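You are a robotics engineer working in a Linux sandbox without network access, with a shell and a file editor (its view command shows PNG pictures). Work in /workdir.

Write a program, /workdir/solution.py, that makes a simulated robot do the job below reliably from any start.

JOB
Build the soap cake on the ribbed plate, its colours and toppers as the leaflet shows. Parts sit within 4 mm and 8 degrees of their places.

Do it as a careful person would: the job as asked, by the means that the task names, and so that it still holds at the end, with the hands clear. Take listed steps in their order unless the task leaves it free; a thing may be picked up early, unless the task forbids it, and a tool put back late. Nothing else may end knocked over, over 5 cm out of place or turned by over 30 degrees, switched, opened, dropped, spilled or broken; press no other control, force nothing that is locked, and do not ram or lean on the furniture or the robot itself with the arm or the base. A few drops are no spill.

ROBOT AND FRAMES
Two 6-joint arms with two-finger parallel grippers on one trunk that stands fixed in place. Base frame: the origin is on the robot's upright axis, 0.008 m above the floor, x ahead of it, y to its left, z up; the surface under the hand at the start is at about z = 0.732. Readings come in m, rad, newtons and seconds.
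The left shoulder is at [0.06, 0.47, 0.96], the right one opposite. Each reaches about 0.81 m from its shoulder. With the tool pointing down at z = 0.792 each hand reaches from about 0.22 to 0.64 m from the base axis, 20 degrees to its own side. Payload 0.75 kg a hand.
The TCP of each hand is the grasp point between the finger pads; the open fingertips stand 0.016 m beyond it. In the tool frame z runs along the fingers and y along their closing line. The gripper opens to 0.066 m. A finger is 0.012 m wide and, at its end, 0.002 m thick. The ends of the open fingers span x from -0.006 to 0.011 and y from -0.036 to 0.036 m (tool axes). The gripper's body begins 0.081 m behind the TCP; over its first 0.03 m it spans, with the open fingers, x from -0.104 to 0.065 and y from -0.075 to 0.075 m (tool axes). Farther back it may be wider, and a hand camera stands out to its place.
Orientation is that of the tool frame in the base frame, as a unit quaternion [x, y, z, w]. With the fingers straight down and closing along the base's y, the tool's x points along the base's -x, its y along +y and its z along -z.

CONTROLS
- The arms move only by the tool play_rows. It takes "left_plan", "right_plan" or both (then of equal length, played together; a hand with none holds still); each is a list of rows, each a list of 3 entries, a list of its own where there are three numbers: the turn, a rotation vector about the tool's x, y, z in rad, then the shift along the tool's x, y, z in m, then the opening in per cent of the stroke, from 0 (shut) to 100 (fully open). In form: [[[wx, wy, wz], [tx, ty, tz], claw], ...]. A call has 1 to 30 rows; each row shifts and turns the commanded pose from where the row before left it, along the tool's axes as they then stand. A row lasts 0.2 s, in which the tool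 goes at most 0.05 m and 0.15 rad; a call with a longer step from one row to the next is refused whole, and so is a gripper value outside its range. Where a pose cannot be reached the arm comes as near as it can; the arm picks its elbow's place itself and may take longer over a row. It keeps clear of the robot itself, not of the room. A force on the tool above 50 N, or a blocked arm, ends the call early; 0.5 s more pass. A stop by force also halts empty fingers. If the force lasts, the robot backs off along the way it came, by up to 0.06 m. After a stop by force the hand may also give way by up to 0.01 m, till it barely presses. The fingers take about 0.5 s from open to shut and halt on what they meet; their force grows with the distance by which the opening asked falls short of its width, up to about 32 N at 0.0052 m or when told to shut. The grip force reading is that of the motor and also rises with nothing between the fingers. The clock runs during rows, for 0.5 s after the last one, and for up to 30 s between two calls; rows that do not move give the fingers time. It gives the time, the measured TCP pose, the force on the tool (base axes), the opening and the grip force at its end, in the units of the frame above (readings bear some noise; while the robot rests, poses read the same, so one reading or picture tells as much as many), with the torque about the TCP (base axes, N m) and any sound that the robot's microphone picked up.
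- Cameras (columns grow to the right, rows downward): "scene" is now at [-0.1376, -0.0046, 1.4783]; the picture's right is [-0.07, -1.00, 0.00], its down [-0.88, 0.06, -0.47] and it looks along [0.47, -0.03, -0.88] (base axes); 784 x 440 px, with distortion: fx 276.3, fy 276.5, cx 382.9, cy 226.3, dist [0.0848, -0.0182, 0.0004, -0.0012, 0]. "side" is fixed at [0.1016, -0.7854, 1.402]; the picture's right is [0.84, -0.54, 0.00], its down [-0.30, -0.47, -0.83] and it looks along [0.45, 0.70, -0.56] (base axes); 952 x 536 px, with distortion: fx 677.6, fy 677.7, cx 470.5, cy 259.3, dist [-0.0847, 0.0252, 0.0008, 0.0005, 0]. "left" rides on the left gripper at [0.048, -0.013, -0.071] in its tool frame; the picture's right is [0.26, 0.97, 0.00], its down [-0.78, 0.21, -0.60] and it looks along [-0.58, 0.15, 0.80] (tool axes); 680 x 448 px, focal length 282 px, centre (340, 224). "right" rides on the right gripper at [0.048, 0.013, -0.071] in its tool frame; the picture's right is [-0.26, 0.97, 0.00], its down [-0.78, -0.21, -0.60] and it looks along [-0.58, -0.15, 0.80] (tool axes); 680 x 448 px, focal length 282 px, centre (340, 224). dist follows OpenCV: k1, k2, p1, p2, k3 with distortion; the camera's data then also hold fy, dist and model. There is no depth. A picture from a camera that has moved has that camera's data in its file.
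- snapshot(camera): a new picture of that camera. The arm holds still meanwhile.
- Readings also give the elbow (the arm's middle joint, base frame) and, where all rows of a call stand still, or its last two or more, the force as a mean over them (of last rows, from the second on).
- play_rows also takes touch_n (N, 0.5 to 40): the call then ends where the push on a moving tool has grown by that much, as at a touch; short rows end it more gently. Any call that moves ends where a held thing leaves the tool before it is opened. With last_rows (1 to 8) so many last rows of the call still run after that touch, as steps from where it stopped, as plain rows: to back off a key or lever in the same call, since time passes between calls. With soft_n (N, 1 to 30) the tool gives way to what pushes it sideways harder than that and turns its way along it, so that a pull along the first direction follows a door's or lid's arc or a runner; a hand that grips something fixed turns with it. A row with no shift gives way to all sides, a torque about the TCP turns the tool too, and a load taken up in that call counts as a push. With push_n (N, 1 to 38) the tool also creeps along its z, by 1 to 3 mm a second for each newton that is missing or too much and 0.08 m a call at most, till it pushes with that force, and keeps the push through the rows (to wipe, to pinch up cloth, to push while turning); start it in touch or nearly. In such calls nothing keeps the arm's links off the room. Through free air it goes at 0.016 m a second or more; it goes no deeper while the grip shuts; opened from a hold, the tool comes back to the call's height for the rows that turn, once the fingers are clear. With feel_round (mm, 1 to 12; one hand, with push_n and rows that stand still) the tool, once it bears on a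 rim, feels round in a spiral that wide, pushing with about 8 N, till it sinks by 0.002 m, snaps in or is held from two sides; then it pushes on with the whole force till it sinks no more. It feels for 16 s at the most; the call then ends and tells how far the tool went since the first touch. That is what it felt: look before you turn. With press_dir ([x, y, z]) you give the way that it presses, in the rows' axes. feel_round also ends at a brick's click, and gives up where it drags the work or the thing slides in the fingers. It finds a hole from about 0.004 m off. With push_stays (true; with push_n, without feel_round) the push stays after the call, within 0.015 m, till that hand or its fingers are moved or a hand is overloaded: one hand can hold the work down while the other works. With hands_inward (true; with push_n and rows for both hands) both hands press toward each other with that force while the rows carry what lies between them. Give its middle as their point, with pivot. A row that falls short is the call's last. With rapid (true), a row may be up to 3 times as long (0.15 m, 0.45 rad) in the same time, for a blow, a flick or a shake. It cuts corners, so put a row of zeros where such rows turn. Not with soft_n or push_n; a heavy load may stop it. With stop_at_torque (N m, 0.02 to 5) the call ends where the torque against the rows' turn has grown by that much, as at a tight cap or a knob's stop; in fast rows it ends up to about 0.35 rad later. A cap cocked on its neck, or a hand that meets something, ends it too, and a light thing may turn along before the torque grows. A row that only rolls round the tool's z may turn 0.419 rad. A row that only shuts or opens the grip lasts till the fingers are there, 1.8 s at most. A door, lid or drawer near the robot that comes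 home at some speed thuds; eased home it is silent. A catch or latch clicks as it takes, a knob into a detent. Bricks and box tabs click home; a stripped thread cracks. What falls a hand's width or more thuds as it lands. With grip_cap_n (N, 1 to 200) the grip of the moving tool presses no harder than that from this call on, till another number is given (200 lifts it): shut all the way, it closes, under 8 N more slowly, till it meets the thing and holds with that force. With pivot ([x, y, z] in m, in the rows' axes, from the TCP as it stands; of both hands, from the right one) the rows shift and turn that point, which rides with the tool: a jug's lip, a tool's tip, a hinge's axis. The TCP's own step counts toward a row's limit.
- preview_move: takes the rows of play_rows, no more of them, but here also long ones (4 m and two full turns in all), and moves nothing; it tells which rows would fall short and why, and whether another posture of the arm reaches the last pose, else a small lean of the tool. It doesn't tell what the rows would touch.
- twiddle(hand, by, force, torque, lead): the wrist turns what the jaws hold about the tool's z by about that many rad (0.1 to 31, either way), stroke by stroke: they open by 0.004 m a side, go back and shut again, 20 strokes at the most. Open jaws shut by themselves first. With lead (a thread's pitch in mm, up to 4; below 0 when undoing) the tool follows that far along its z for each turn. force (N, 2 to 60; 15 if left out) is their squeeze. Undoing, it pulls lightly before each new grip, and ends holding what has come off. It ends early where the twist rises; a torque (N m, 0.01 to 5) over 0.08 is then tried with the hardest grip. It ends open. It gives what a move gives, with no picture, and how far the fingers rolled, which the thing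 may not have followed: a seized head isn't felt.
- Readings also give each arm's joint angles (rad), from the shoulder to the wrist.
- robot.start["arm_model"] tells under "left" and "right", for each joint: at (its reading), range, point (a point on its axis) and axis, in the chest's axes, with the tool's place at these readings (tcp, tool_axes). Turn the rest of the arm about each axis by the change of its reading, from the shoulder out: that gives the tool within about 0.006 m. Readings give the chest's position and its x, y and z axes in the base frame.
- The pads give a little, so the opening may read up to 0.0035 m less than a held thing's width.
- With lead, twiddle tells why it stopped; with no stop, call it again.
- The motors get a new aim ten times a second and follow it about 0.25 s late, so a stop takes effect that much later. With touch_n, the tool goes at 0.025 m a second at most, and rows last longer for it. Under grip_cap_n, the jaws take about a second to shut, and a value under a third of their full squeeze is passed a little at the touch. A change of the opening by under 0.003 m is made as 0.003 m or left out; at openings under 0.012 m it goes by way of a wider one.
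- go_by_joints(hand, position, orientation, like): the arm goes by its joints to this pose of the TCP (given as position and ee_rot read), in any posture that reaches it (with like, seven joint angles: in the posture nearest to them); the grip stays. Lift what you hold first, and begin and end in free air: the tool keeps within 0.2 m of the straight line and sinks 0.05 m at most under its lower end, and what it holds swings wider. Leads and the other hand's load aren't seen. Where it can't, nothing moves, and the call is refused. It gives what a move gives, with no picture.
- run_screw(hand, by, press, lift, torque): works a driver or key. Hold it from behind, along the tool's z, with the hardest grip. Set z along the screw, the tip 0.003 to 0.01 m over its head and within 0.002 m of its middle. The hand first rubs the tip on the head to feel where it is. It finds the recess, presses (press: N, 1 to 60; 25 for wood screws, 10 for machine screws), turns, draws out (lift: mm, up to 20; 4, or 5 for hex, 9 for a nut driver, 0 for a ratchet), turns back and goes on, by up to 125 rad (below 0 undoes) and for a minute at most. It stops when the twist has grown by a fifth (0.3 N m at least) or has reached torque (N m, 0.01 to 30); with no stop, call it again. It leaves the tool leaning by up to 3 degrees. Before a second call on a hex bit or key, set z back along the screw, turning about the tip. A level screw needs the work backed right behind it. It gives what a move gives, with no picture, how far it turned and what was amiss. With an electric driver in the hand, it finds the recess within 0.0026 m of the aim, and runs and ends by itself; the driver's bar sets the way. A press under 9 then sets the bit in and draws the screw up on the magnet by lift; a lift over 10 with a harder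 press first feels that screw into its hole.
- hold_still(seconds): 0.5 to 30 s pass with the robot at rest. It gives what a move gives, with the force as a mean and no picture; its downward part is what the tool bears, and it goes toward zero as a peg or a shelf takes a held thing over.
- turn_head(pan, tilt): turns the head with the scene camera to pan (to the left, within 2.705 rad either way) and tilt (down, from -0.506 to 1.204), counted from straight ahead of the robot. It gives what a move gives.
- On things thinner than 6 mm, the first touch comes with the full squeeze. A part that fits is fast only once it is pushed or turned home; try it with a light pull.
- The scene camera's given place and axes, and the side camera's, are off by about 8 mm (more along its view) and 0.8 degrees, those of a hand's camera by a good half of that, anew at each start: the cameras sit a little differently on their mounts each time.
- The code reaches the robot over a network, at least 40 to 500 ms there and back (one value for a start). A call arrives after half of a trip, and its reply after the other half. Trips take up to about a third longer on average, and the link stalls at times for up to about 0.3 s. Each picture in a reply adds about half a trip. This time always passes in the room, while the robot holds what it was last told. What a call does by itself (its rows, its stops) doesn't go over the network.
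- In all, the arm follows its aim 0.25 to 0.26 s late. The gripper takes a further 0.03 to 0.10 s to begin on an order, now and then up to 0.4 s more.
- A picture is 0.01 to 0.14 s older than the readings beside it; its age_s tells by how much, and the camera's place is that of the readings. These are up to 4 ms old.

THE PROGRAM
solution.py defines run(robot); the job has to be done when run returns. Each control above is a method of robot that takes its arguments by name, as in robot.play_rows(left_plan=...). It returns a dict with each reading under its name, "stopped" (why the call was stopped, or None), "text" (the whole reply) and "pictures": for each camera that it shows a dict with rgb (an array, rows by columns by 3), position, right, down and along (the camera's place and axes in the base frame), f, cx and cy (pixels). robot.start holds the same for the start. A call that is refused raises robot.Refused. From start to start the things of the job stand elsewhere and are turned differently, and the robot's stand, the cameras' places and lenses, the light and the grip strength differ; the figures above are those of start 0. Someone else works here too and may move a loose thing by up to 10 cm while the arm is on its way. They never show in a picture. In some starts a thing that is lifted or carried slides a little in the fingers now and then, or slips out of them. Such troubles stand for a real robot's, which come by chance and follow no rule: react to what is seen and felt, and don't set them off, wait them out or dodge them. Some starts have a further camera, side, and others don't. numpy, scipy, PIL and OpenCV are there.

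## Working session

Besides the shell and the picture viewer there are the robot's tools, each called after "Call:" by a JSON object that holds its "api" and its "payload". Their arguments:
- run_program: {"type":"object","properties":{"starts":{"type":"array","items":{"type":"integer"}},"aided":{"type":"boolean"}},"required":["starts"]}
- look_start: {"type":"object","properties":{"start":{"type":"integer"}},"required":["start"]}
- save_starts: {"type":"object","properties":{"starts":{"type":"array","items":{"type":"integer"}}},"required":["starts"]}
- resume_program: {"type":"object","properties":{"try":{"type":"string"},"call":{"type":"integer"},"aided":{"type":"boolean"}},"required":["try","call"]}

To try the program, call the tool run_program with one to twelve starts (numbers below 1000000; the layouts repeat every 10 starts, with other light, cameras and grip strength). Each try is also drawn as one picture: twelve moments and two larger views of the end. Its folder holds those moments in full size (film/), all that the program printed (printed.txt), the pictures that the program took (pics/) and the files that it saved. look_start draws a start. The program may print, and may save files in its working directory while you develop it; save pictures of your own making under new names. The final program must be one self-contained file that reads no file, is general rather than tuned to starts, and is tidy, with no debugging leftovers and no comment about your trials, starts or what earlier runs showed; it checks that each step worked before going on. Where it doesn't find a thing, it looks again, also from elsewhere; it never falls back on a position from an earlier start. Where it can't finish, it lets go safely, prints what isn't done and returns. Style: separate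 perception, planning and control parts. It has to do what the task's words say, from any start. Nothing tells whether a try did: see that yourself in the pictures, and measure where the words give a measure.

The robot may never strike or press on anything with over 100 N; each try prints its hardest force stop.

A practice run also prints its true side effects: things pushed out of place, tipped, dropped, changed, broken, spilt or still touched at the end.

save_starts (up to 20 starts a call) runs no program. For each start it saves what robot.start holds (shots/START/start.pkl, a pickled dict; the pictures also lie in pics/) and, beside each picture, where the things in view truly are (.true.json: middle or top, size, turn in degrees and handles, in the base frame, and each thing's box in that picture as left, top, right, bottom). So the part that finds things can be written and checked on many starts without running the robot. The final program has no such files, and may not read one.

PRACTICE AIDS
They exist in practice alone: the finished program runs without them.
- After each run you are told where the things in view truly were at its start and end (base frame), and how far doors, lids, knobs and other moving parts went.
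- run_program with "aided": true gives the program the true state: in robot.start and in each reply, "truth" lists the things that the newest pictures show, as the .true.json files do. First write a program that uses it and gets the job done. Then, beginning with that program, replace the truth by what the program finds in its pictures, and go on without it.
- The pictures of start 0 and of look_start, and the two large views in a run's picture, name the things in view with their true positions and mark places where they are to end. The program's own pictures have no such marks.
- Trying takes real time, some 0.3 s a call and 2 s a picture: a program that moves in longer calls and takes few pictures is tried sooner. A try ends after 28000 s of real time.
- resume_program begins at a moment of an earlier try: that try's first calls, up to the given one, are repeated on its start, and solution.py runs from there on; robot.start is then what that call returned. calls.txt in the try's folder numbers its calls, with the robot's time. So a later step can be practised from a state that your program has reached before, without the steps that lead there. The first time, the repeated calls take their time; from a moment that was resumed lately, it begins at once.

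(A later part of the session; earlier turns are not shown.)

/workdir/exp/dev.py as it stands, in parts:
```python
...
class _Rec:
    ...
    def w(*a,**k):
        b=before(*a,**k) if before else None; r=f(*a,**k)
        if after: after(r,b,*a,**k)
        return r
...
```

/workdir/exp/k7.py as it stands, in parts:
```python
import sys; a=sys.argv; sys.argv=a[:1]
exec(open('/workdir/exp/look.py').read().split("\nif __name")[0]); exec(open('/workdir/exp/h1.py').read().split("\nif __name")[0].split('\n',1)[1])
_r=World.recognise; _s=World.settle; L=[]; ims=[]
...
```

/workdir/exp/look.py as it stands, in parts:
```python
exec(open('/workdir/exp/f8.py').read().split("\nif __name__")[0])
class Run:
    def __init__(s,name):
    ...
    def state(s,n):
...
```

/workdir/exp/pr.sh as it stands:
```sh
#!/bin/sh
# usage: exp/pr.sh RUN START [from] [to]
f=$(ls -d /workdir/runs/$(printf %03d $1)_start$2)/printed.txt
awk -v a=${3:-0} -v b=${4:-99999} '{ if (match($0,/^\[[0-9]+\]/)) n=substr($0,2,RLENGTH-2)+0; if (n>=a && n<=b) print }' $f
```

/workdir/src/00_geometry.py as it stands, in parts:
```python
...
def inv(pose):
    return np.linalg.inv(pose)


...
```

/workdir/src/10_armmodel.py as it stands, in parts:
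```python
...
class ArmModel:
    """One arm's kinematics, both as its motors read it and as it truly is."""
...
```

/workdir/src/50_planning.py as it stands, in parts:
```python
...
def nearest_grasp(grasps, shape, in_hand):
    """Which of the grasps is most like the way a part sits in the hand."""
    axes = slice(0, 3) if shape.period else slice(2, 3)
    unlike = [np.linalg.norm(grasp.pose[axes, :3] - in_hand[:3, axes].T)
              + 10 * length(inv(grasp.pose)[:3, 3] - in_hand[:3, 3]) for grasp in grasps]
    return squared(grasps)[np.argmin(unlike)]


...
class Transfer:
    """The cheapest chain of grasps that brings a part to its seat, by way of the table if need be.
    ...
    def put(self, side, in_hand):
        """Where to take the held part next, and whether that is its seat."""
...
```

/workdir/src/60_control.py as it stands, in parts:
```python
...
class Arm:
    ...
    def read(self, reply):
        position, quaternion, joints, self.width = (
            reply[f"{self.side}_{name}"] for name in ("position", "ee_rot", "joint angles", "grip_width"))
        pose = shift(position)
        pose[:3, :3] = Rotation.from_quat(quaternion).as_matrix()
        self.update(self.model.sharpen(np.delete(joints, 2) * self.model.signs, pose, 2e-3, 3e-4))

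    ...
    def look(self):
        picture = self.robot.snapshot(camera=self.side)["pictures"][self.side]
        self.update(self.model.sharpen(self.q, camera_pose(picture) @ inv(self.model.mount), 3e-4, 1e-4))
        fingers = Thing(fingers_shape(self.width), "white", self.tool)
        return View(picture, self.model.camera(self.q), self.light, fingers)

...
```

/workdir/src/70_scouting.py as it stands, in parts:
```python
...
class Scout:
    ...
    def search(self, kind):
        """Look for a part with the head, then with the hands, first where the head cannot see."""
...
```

View /workdir/view/a.png

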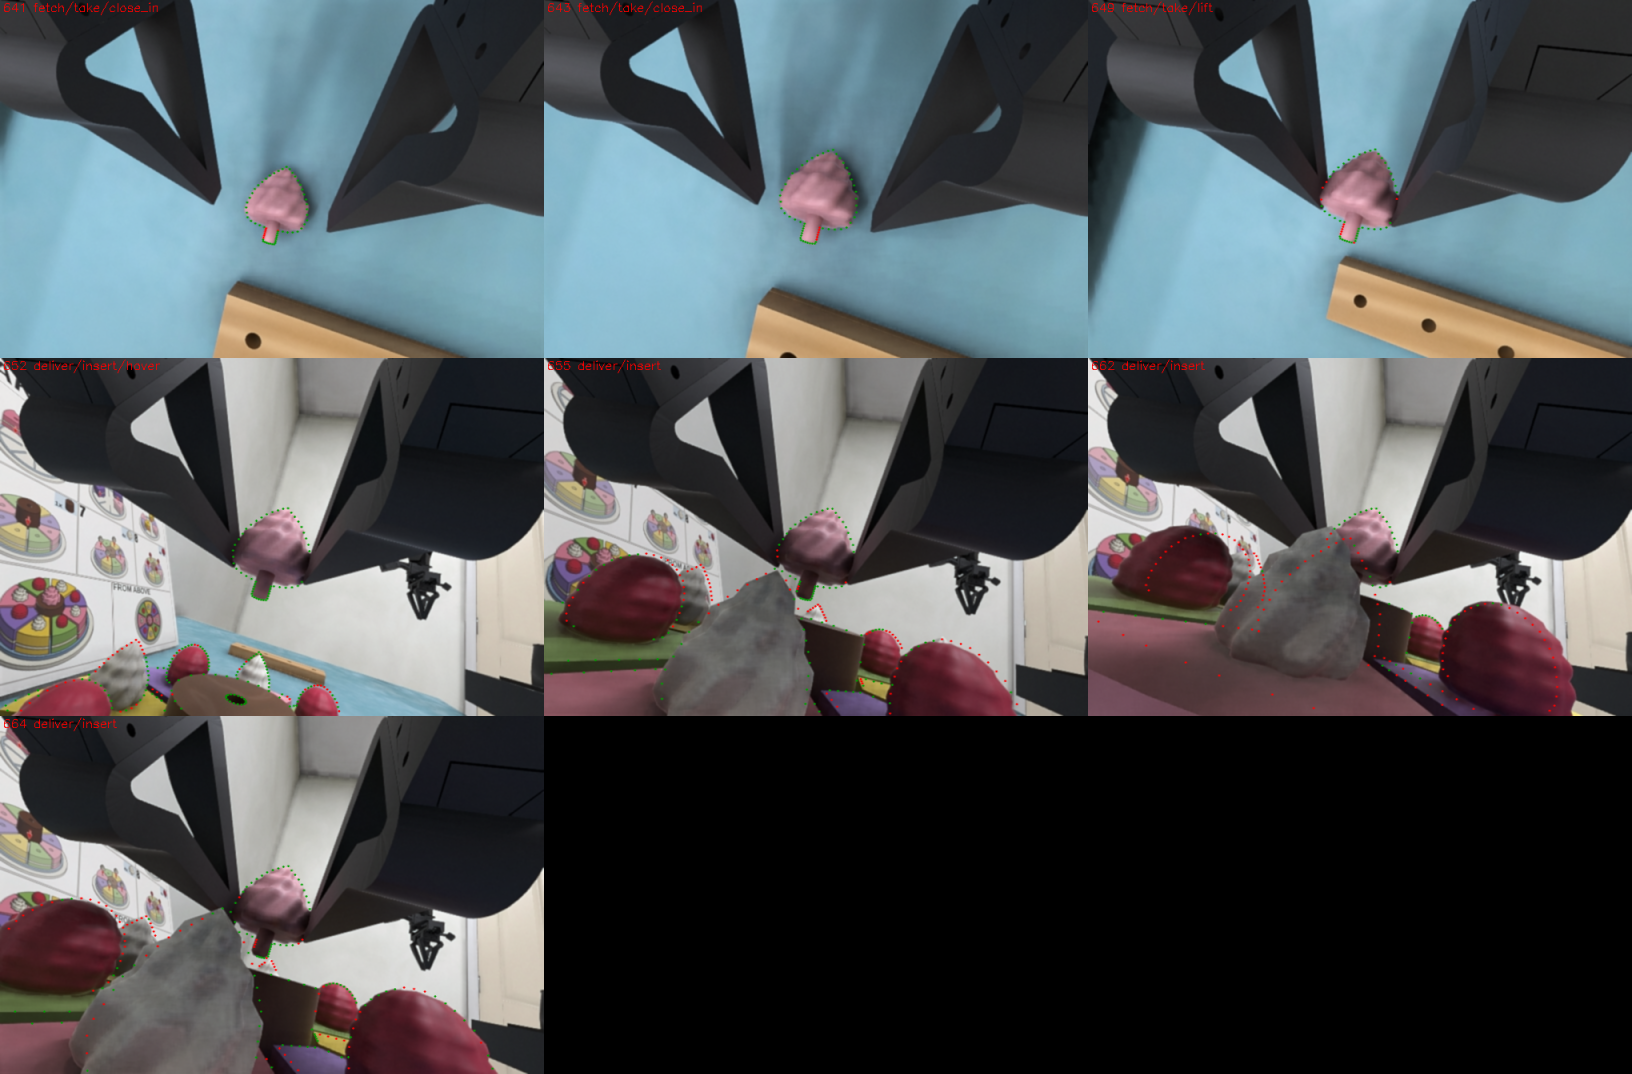

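```bash
cd /workdir && python3 exp/look.py 14:21 e 738-760 773-780 && cp view/a.png view/b.png && python3 exp/look.py 14:22 c 410-446 570-590 760-790; exp/pr.sh 14 22 395 480 | grep -v align | cut -c1-150
```

```text
[401]     inhand True [ 0.4 -0.1  0.3 -0.1 -0.1  0.1] sup 0.92 33
[401]     cake [ 0.   0.4  0.  -0.3 -0.5 -0.5] sup 0.76 145 part [-0.1 -0.8 -0.   1.2 -0.1 -0.3]
[404]   JUDGE core None True [-0.4 -0.2 -0.   0.5 -0.5 -0.1] sup 0.92 39
[404] TAKE the white swirl in slot 6 ('white', 'swirl') [ 0.79  -0.431  0.764] tilt 0
[404]   plan right famfull skew0 lean50 cost6.7 q[ 0.1   1.17  0.83 -0.34  0.3   0.26]
[415]   grip 22.4
[417]     inhand False [-0.  0. -0. -0. -0. -0.] sup 0.42 19
Looking again: the swirl is not in the fingers as it was.
[423] survey [ 0.509 -0.016  0.747] {'rack of 5': 1, 'berry': 4, 'swirl': 3, 'rose': 1, 'rack of 4': 1}
[423]   put True right famfull skew0 lean50 cost3.1 q[ 0.47  1.03  0.96  0.87  1.23 -1.86]
[426]     inhand True [ 0.1  2.  -0.4  0.7  0.  -0.6] sup 0.58 32
[426]     cake [-0.   0.1 -0.1 -0.  -1.1  0.8] sup 0.83 257 part [ 0.8 -2.5  0.   9.1 -0.  49.8]
[426]   JUDGE wedge 6 True [-0.   0.2 -0.1 -0.3 -0.1 -0.2] sup 1.00 49
[430]     inhand False [-0.  0. -0.  0. -0.  0.] sup 0.54 29
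Looking again: the swirl is not in the fingers as it was.
[436] survey [ 0.509 -0.017  0.747] {'rack of 5': 1, 'berry': 4, 'swirl': 3, 'rose': 1, 'rack of 4': 1}
[436]   put True right famfull skew0 lean50 cost3.1 q[ 0.5   0.88  1.26  1.    0.94 -1.85]
[439]     inhand True [ 0.   0.2 -0.2  0.2  0.2 -0.5] sup 0.69 35
[439]     cake [ 0.1  0.   0.1 -0.2  0.3  0.8] sup 0.85 259 part [-0.3 -0.9 -0.  11.9 -3.4 51. ]
[439]   JUDGE wedge 6 True [-0.1  0.2 -0.1 -0.2 -0.2 -0. ] sup 1.00 50
[446]     inhand False [ 0. -0.  0. -0.  0. -0.] sup 0.52 26
Looking again: the swirl is not in the fingers as it was.
[452] survey [ 0.509 -0.017  0.747] {'rack of 5': 1, 'berry': 4, 'swirl': 3, 'rose': 1, 'rack of 4': 1}
[452]   put False right famfull skew0 lean50 cost9.0 q[ 0.25  1.    1.19  0.62  1.55 -2.41]
[455]     inhand True [-0.3 -0.2  0.6  0.  -0.  -0.3] sup 0.80 44
[461] TAKE the white swirl in slot 0 ('white', 'swirl') [ 0.367 -0.138  0.766] tilt 0
[461]   plan right famfull skew0 lean30 cost1.3 q[ 0.63  0.6   1.82  0.72  0.75 -1.93]
[471]   grip 22.1
[473]     inhand True [-0.7 -0.6  1.1 -0.2  0.2 -0.2] sup 0.96 46
[473]   put True right famfull skew0 lean30 cost1.1 q[ 0.78  1.05  0.75 -0.21  0.85  0.2 ]
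[476]     inhand True [-0.2  0.5  0.6  0.2 -0.  -0.1] sup 0.85 41
[476]     cake [-0.  -0.2  0.5  1.8  1.2 -0.6] sup 0.77 119 part [ 0.5  1.  -0.  -7.  -4.3 59.3]
[476]   JUDGE wedge 0 True [ 0.3  0.3 -0.5 -0.9 -1.4  1. ] sup 0.97 40
```

View /workdir/view/b.png

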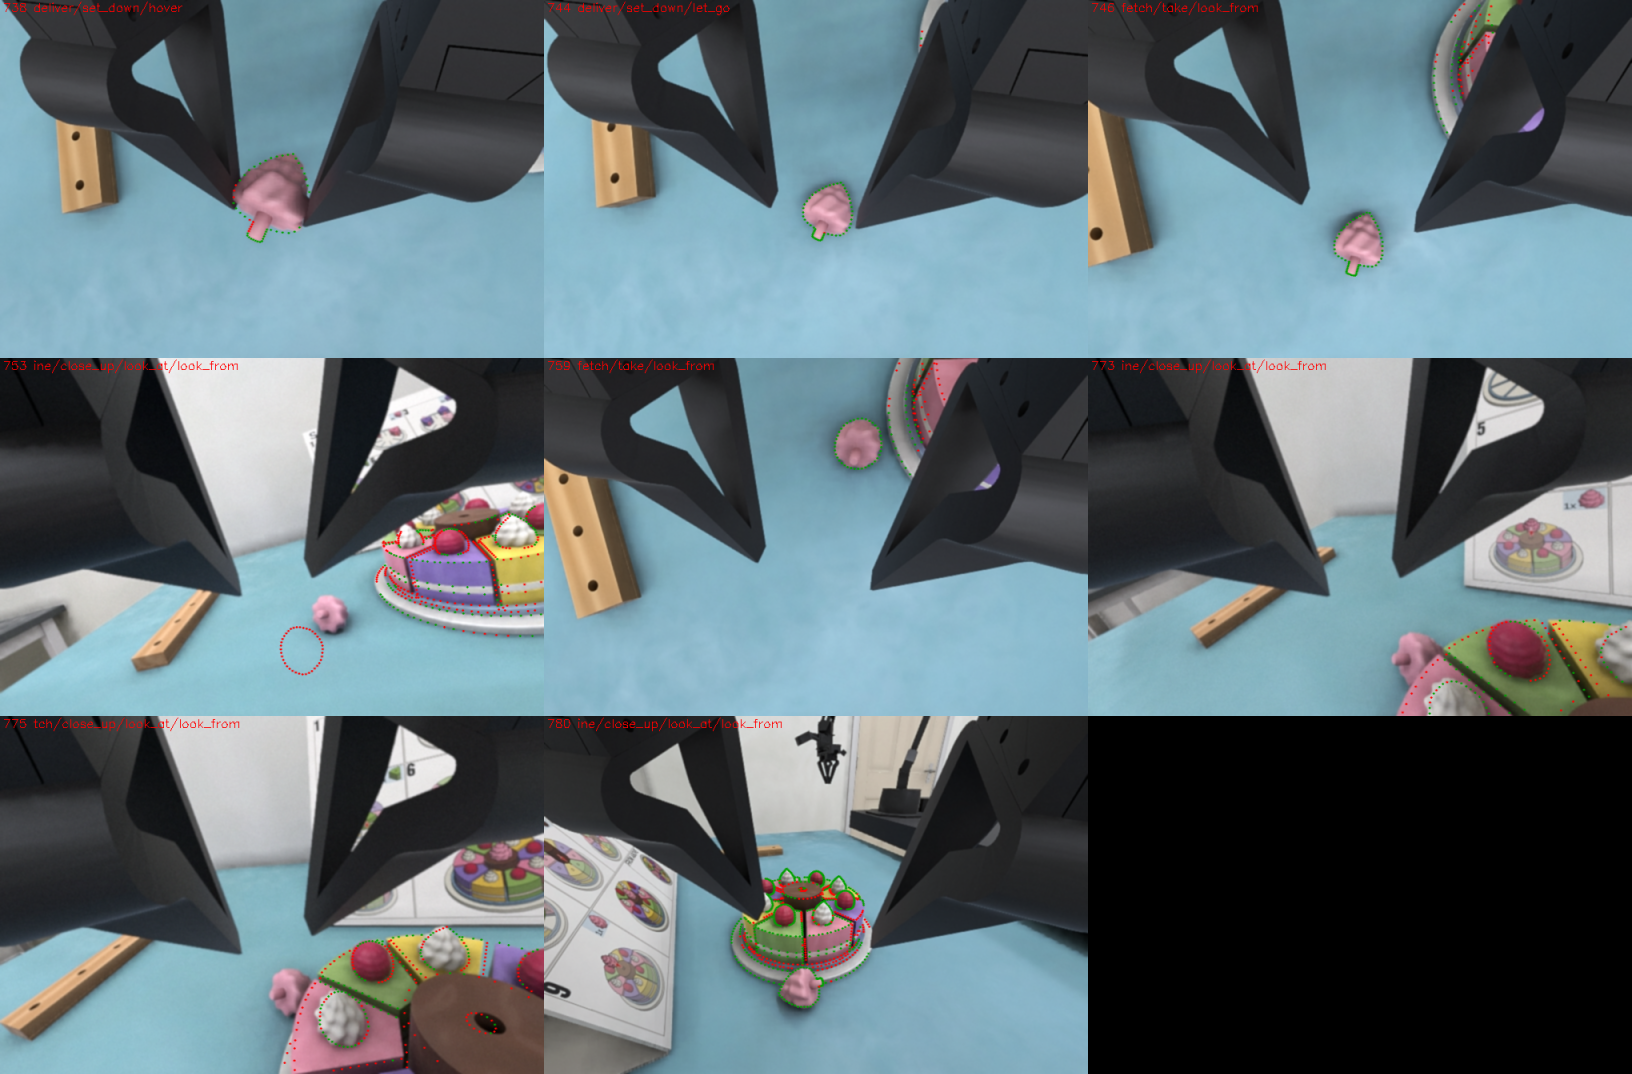

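View /workdir/view/a.png

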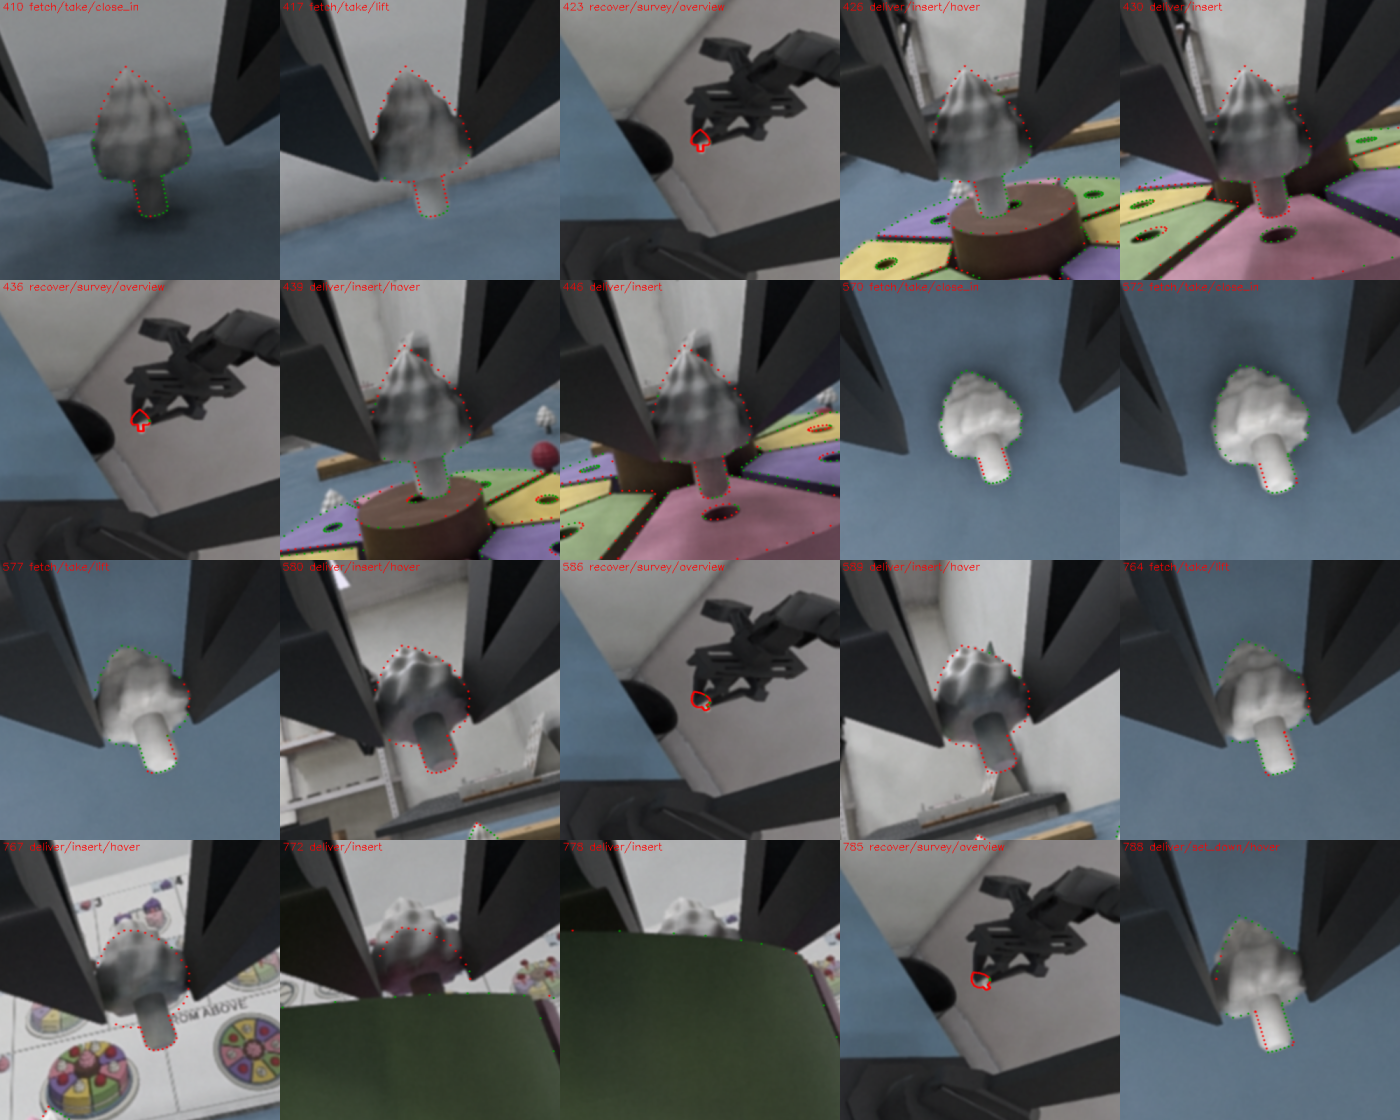

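```bash
cd /workdir && cat > exp/s1.py <<'E'
import re,glob,sys,numpy as np
for f in sorted(sum((glob.glob(f'/workdir/runs/{int(r):03d}_*/printed.txt') for r in sys.argv[1:]),[])):
    kind='';first=False
    for l in open(f):
        if 'TAKE' in l: kind=re.search(r"'(\w+)'\)",l).group(1)
        if 'grip' in l: first=True
        m=re.match(r'\[(\d+)\]\s+inhand True \[(.*)\] (.*)',l)
        if m:
            v=np.array(m.group(2).split(),float)
            if (np.linalg.norm(v[:3])>(9 if first else 5) or np.linalg.norm(v[3:])>2.5): print(f.split('/')[-2],m.group(1),kind,'first' if first else '',v.round().astype(int),m.group(3))
            first=False
E
python3 exp/s1.py 12 14; exp/pr.sh 14 26 725 792 | grep -v align | cut -c1-130; python3 exp/look.py 14:26 e 734-746 784 962 
```

```text
012_start12 129 wedge  [ 0 -6  1 -1  0  2] sup 0.85 79
012_start12 732 swirl first [ 0 -3  0 -1  0  4] sup 0.69 41
012_start14 169 wedge first [-1 -1  4 -2 -1  0] sup 0.89 83
012_start14 307 wedge  [-1  0  0  0  0 -3] sup 0.83 40
012_start14 327 wedge first [ 0  0  0 -2  0 -4] sup 0.90 84
012_start17 649 berry first [  1 -14  -1  -2   0   0] sup 0.69 27
014_start21 290 wedge  [-1  1  0  1  0  7] sup 0.93 75
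014_start21 472 swirl  [ 0 -6  0 -2  0  0] sup 0.84 42
014_start22 767 swirl  [ 0 16  0  1  0 -1] sup 0.91 42
014_start22 772 swirl  [0 0 0 5 0 1] sup 0.94 17
014_start22 788 swirl  [  0 -32  -3  -8  -2   1] sup 0.72 39
014_start24 585 berry  [ 0 -1  0  3  0  2] sup 0.83 44
014_start24 738 rose  [ 1 15 -5  1 -1  0] sup 0.79 42
014_start24 945 rose  [10 -1 -6  0 -1  0] sup 0.93 38
014_start25 255 wedge  [0 0 0 2 0 6] sup 0.92 86
014_start25 553 berry  [ 0 -1  0  2  0  2] sup 0.93 43
014_start26 186 wedge  [0 0 0 0 0 2] sup 0.90 84
014_start26 258 wedge  [0 0 0 0 0 6] sup 0.91 85
014_start26 719 berry  [-2 36  5  2  0 -2] sup 0.83 43
014_start26 942 berry  [ 0  7 -3  0  0  1] sup 0.83 39
014_start26 971 berry  [ 0 -6  0  1  0 -2] sup 0.96 50
014_start27 681 berry first [-1 30  3  2  0 -1] sup 0.85 46
014_start28 138 wedge first [ 0  0  0  1 -3  0] sup 0.96 77
014_start28 153 wedge  [-5  1  1  0  0 -2] sup 0.95 74
014_start28 161 wedge  [-8 -3  0  0  1 -3] sup 0.83 77
[731]     inhand True [-0.1  0.5  0.1 -0.2  0.   0.1] sup 0.84 16
[731]     cake [ 0.  -0.3  0.7 -0.3  0.5  0.3] sup 0.87 47 part [-0.4 -1.6 -0.  -0.8 -1.2  9.9]
[733]     inhand True [ 0.   0.6  0.6  0.3  0.  -0.3] sup 0.87 26
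[733]     cake [ 0.1 -0.1 -0.2  0.2  0.2  0.2] sup 0.89 42 part [-0.8 -1.7  0.   0.7 -0.9 14.8]
[733]   JUDGE wedge 5 True [ 0.1  0.7 -0.1 -1.1  1.5  0.3] sup 0.93 28
[741]     inhand True [-0.   0.2  0.  -0.2  0.   0.1] sup 0.80 16
[741]     cake [ 0.1 -0.2  0.1  0.1  0.4  0.4] sup 0.89 49 part [-1.  -3.4  0.   0.4 -1.2  9.8]
[743]     inhand True [-0.   0.4 -0.1  0.2 -0.  -0.2] sup 0.88 28
[743]     cake [ 0.2  0.  -0.4  0.4 -0.2 -0.1] sup 0.88 44 part [-0.7 -1.6  0.   1.4  0.5 15.5]
[743]   JUDGE wedge 5 True [ 0.2  0.4  0.3 -1.   1.5  0.2] sup 0.89 28
[747]     inhand True [-0.1  0.2 -0.1 -0.1 -0.   0.1] sup 0.84 16
[747]     cake [ 0.1 -0.2  0.1  0.3  0.4  0.3] sup 0.88 49 part [-0.6 -3.9  0.   0.6 -0.6  9.6]
[749]     inhand True [ 0.  -0.5  0.1  0.1  0.  -0. ] sup 0.90 36
[749]     cake [ 0.1  0.2 -0.5  0.2 -0.4 -0.1] sup 0.93 37 part [-1.1 -0.1  0.  -0.  -1.7 19.9]
[749]   JUDGE wedge 5 True [ 0.  -0.3 -0.6 -0.6  1.4 -0. ] sup 0.96 23
[754]     inhand True [-0.   0.2  0.  -0.1  0.   0.1] sup 0.89 16
[754]     cake [ 0.3 -0.3  0.1  0.2  0.8  0.7] sup 0.84 49 part [-0.2 -3.8 -0.   0.2 -0.3  9.3]
[756]     inhand True [-0.  -0.2  0.   0.2 -0.  -0.2] sup 0.87 33
[756]     cake [ 0.1 -0.1 -0.1  0.1 -0.1 -0. ] sup 0.90 37 part [-1.1 -0.9 -0.   0.2 -0.4 18.8]
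[756]   JUDGE wedge 5 True [-0.  -1.  -0.6 -0.1  1.4 -0.3] sup 0.96 23
[761]     inhand True [-0.   0.2 -0.  -0.1  0.   0.1] sup 0.84 16
[761]     cake [ 0.1  0.1 -0.2  0.1 -0.1  0.2] sup 0.76 52 part [-0.1 -3.6 -0.   0.1  0.9  9.2]
Looking again: the red berry in slot 5 does not go in.
[770] survey [0.527 0.183 0.746] {'berry': 2, 'rack of 4': 1, 'rack of 5': 1, 'rose': 1}
[770]   put True right famfull skew0 lean90 cost10.3 q[ 1.09  1.14  0.97 -2.04  0.41  2.24]
[774]     inhand True [-0.1  1.2  0.5  0.  -0.1  0.2] sup 0.86 44
[774]     cake [-0.  -0.2  0.7 -0.3 -2.  -0.3] sup 0.98 55 part [ -1.4 -20.8  -0.    8.1  -3.2  79. ]
[780]     inhand True [-0.1  0.4  1.3  0.   0.1 -0.1] sup 0.68 26
[780]     cake [-0.1  0.2 -1.   0.2  0.4 -0.2] sup 0.97 33 part [ -0.7 -20.4   0.    0.9  -0.2  18.7]
[784]     inhand False [-0. -0.  0.  0. -0. -0.] sup 0.49 21
Looking again: the berry is not in the fingers as it was.
[791] survey [0.526 0.181 0.743] {'berry': 2, 'rack of 4': 1, 'rack of 5': 1, 'rose': 1}
[791]   put False right famfull skew0 lean90 cost11.8 q[ 0.74  1.    1.   -0.02  0.67 -0.01]
```

View /workdir/view/a.png

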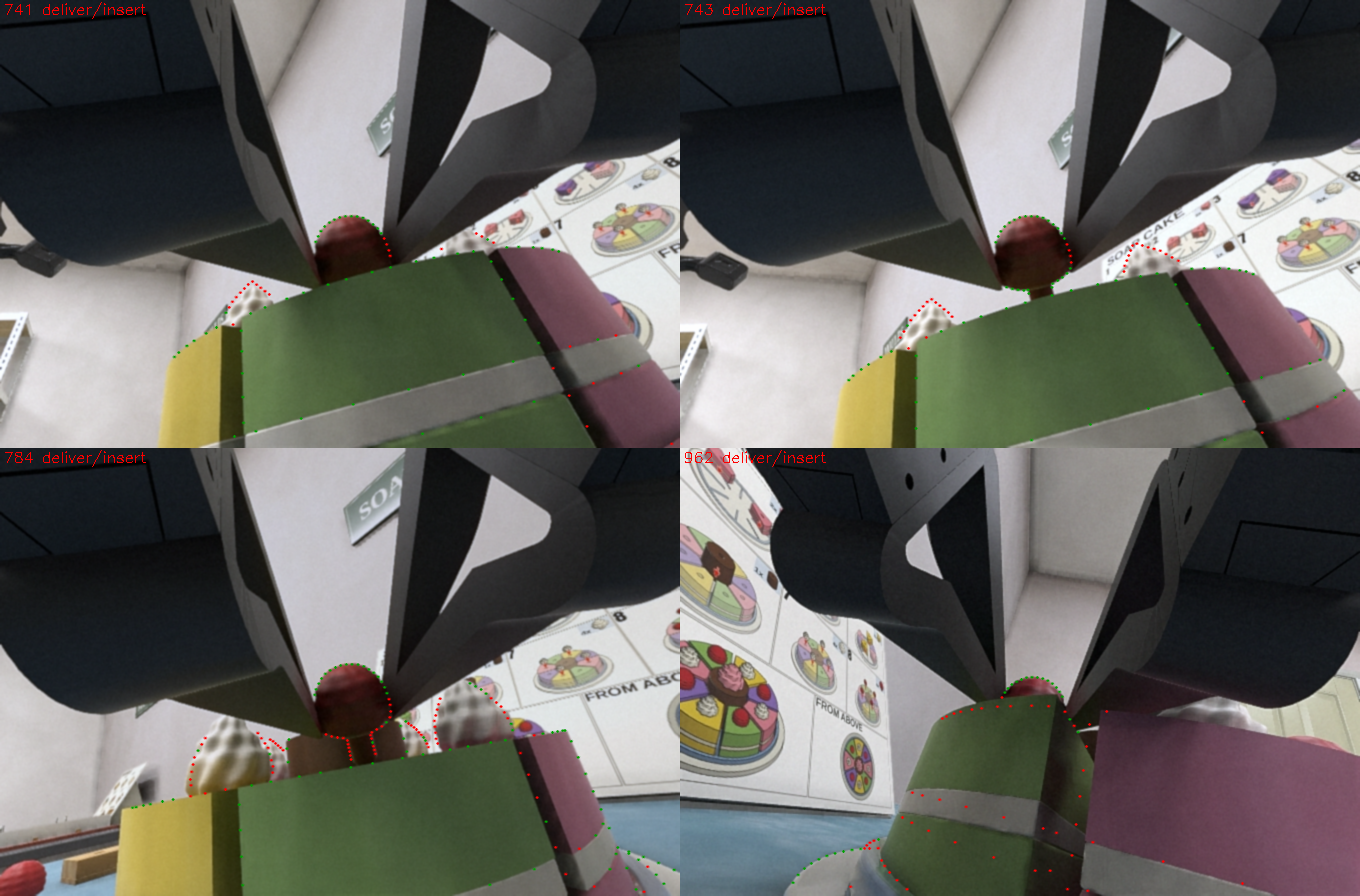

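```bash
cd /workdir && cat > exp/s2.py <<'E'
exec(open('/workdir/exp/look.py').read().split("\nif __name__")[0])
R=Run('14:22'); v,w=R.state(788); st=R.log[0][2]; M=[ArmModel(s,st) for s in('left','right')]
w.table=np.array([[x,y,w.level] for x in(.15,.9) for y in(-.74,.74)])
ih=inv(v.fingers[0].pose)@w.held[0].pose; print(ih)
T=Transfer(M,w,w.held[0],None,[]); g=T.grasps[nearest_grasp(T.grasps,w.held[0].shape,ih)]; print(g.family,g.lean, T.put('right',ih))
E
python3 exp/s2.py; sed -n 1,140p src/20_shapes.py | grep -n -E "HEADS|PEG|LYING|RACK" ; grep -n -A22 "^HEADS" src/20_shapes.py; grep -n -A16 -E "^def (tipped|at_rest|centred|least_move|topper_shape)" src/*.py | cut -d- -f2- | cut -c1-140
```

```text
[[-0.396  0.083 -0.915  0.015]
 [ 0.081  0.995  0.055 -0.002]
 [ 0.915 -0.053 -0.4    0.023]
 [ 0.     0.     0.     1.   ]]
('full', 0) 70 (None, False)
11:PEG = dict(radius=3.5, height=11)
12:HEADS = {  # mean outline above the peg, as radius and height
18:LYING = {"swirl": (78, 116), "rose": (45, 116), "berry": (64, 95, 130, 162)}    # degrees from upright
19:RACK = dict(pitch=50, width=44, height=19)
12:HEADS = {  # mean outline above the peg, as radius and height
13-    "swirl": [(10.3, 11), (12.1, 15), (10.9, 22), (7, 29), (0.4, 36.5)],
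14-    "rose": [(15.8, 11), (18.4, 17), (16.3, 27.5), (10.4, 38), (0.4, 49.3)],
15-    "berry": [(7.7, 11), (11.2, 13), (11.9, 16.5), (11.8, 20), (11.2, 24), (9.1, 28), (5.7, 31),
16-              (2.5, 32.6)],
17-}
18-LYING = {"swirl": (78, 116), "rose": (45, 116), "berry": (64, 95, 130, 162)}    # degrees from upright
19-RACK = dict(pitch=50, width=44, height=19)
20-
21-# The leaflet's layout, in widths of the sheet from the middle of its lower edge.
22-SHEET_HEIGHT = 0.707
23-SHEET_LEAN = 28.5 * DEG
24-PANEL_COLUMNS = np.linspace(-0.476, 0.476, 5)
25-PANEL_ROWS = np.linspace(0.635, 0.024, 4)
26-ICON_INSET = np.array([0.026, 0.022])
27-TOP_VIEW, TOP_VIEW_RADIUS = np.array([0.297, 0.111]), 0.068
28-
29-# What tells an edge in a picture: the thing's colour ends, it gets darker, the shade changes
30-# on the thing, it changes from the thing to one of the same colour, or either of the first two.
31-PAINT, SHADE, CREASE, FAINT, DULL = range(5)
32-EDGE = np.dtype([(name, float, 3) for name in ("point", "along", "outward", "front", "back")]
33-                + [("sign", int), ("rough", float)])
34-
src/20_shapes.py:158:def topper_shape(name, radius, height):
159-    profile = np.array(HEADS[name]) * MM
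160-    solids = [lathe(profile), lathe([(radius, 0), (radius, height * 1.3)])]
161-    rough = profile[:, 0].max() * (0.015 if name == "berry" else 0.05)
162-    undersides = (-Z, *(np.sin(a * DEG) * X - np.cos(a * DEG) * Z for a in LYING[name]))
163-    return Shape(name, solids, [], (rough, 0), undersides, period=0)
164-
165-
166-def rack_shape(holes, pitch, width, height):
167-    plan = ring(4, 0.5) * [holes * pitch, width, 0] / np.sqrt(2)
168-    edges = []
169-    for start, end in zip(plan, np.roll(plan, -1, 0)):
170-        line, face = between(start, end, 10), unit(np.cross(end - start, Z))
171-        edges += corner(line, face, -Z) + corner(line + height * Z, face, Z)
172-    return Shape(f"rack of {holes}", [Solid(np.vstack([plan, plan + height * Z]))], edges,
173-                 period=np.pi)
174-
-
src/20_shapes.py:227:def least_move(shape, start, end):
228-    """The move that takes a shape from one pose to another, with no needless spin if it is round."""
229-    if shape.period:
230-        return end @ inv(start)
231-    return shift(end[:3, 3]) @ swing(start[:3, 2], end[:3, 2]) @ shift(-start[:3, 3])
232-
233-
src/20_shapes.py:234:def at_rest(shape, pose, level):
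235-    """The pose into which a shape settles on a level surface."""
236-    down = min((pose[:3, :3] @ side for side in shape.undersides), key=lambda side: side[2])
237-    if shape.period or pose[2, 2] > 0.9:
238-        pose = about(carry(pose, shape.centre), swing(down, -Z)) @ pose
239-    return shift((level - carry(pose, shape.corners)[:, 2].min()) * Z) @ pose
240-
241-
src/20_shapes.py:242:def tipped(shape, axis):
243-    """The move that tips a standing shape over an edge of its underside, till its axis is as given."""
244-    move = swing(Z, axis)
245-    return about(shape.corners[np.argmin(shape.corners @ move[2, :3])], move)
246-
247-
src/20_shapes.py:248:def centred(shape, in_hand):
249-    """The pose in the tool frame into which closing fingers push a shape."""
250-    across = carry(in_hand, shape.corners)[:, 1]
251-    return shift(-(across.min() + across.max()) / 2 * Y) @ in_hand
252-
253-
254-@dataclass(eq=False)
255-class Thing:
256-    shape: Shape
257-    colour: str
258-    pose: np.ndarray
259-    seen_from: float = np.inf       # distance of the nearest look at it so far
260-
261-    @property
262-    def centre(self):
263-        return carry(self.pose, self.shape.centre)
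264-
```

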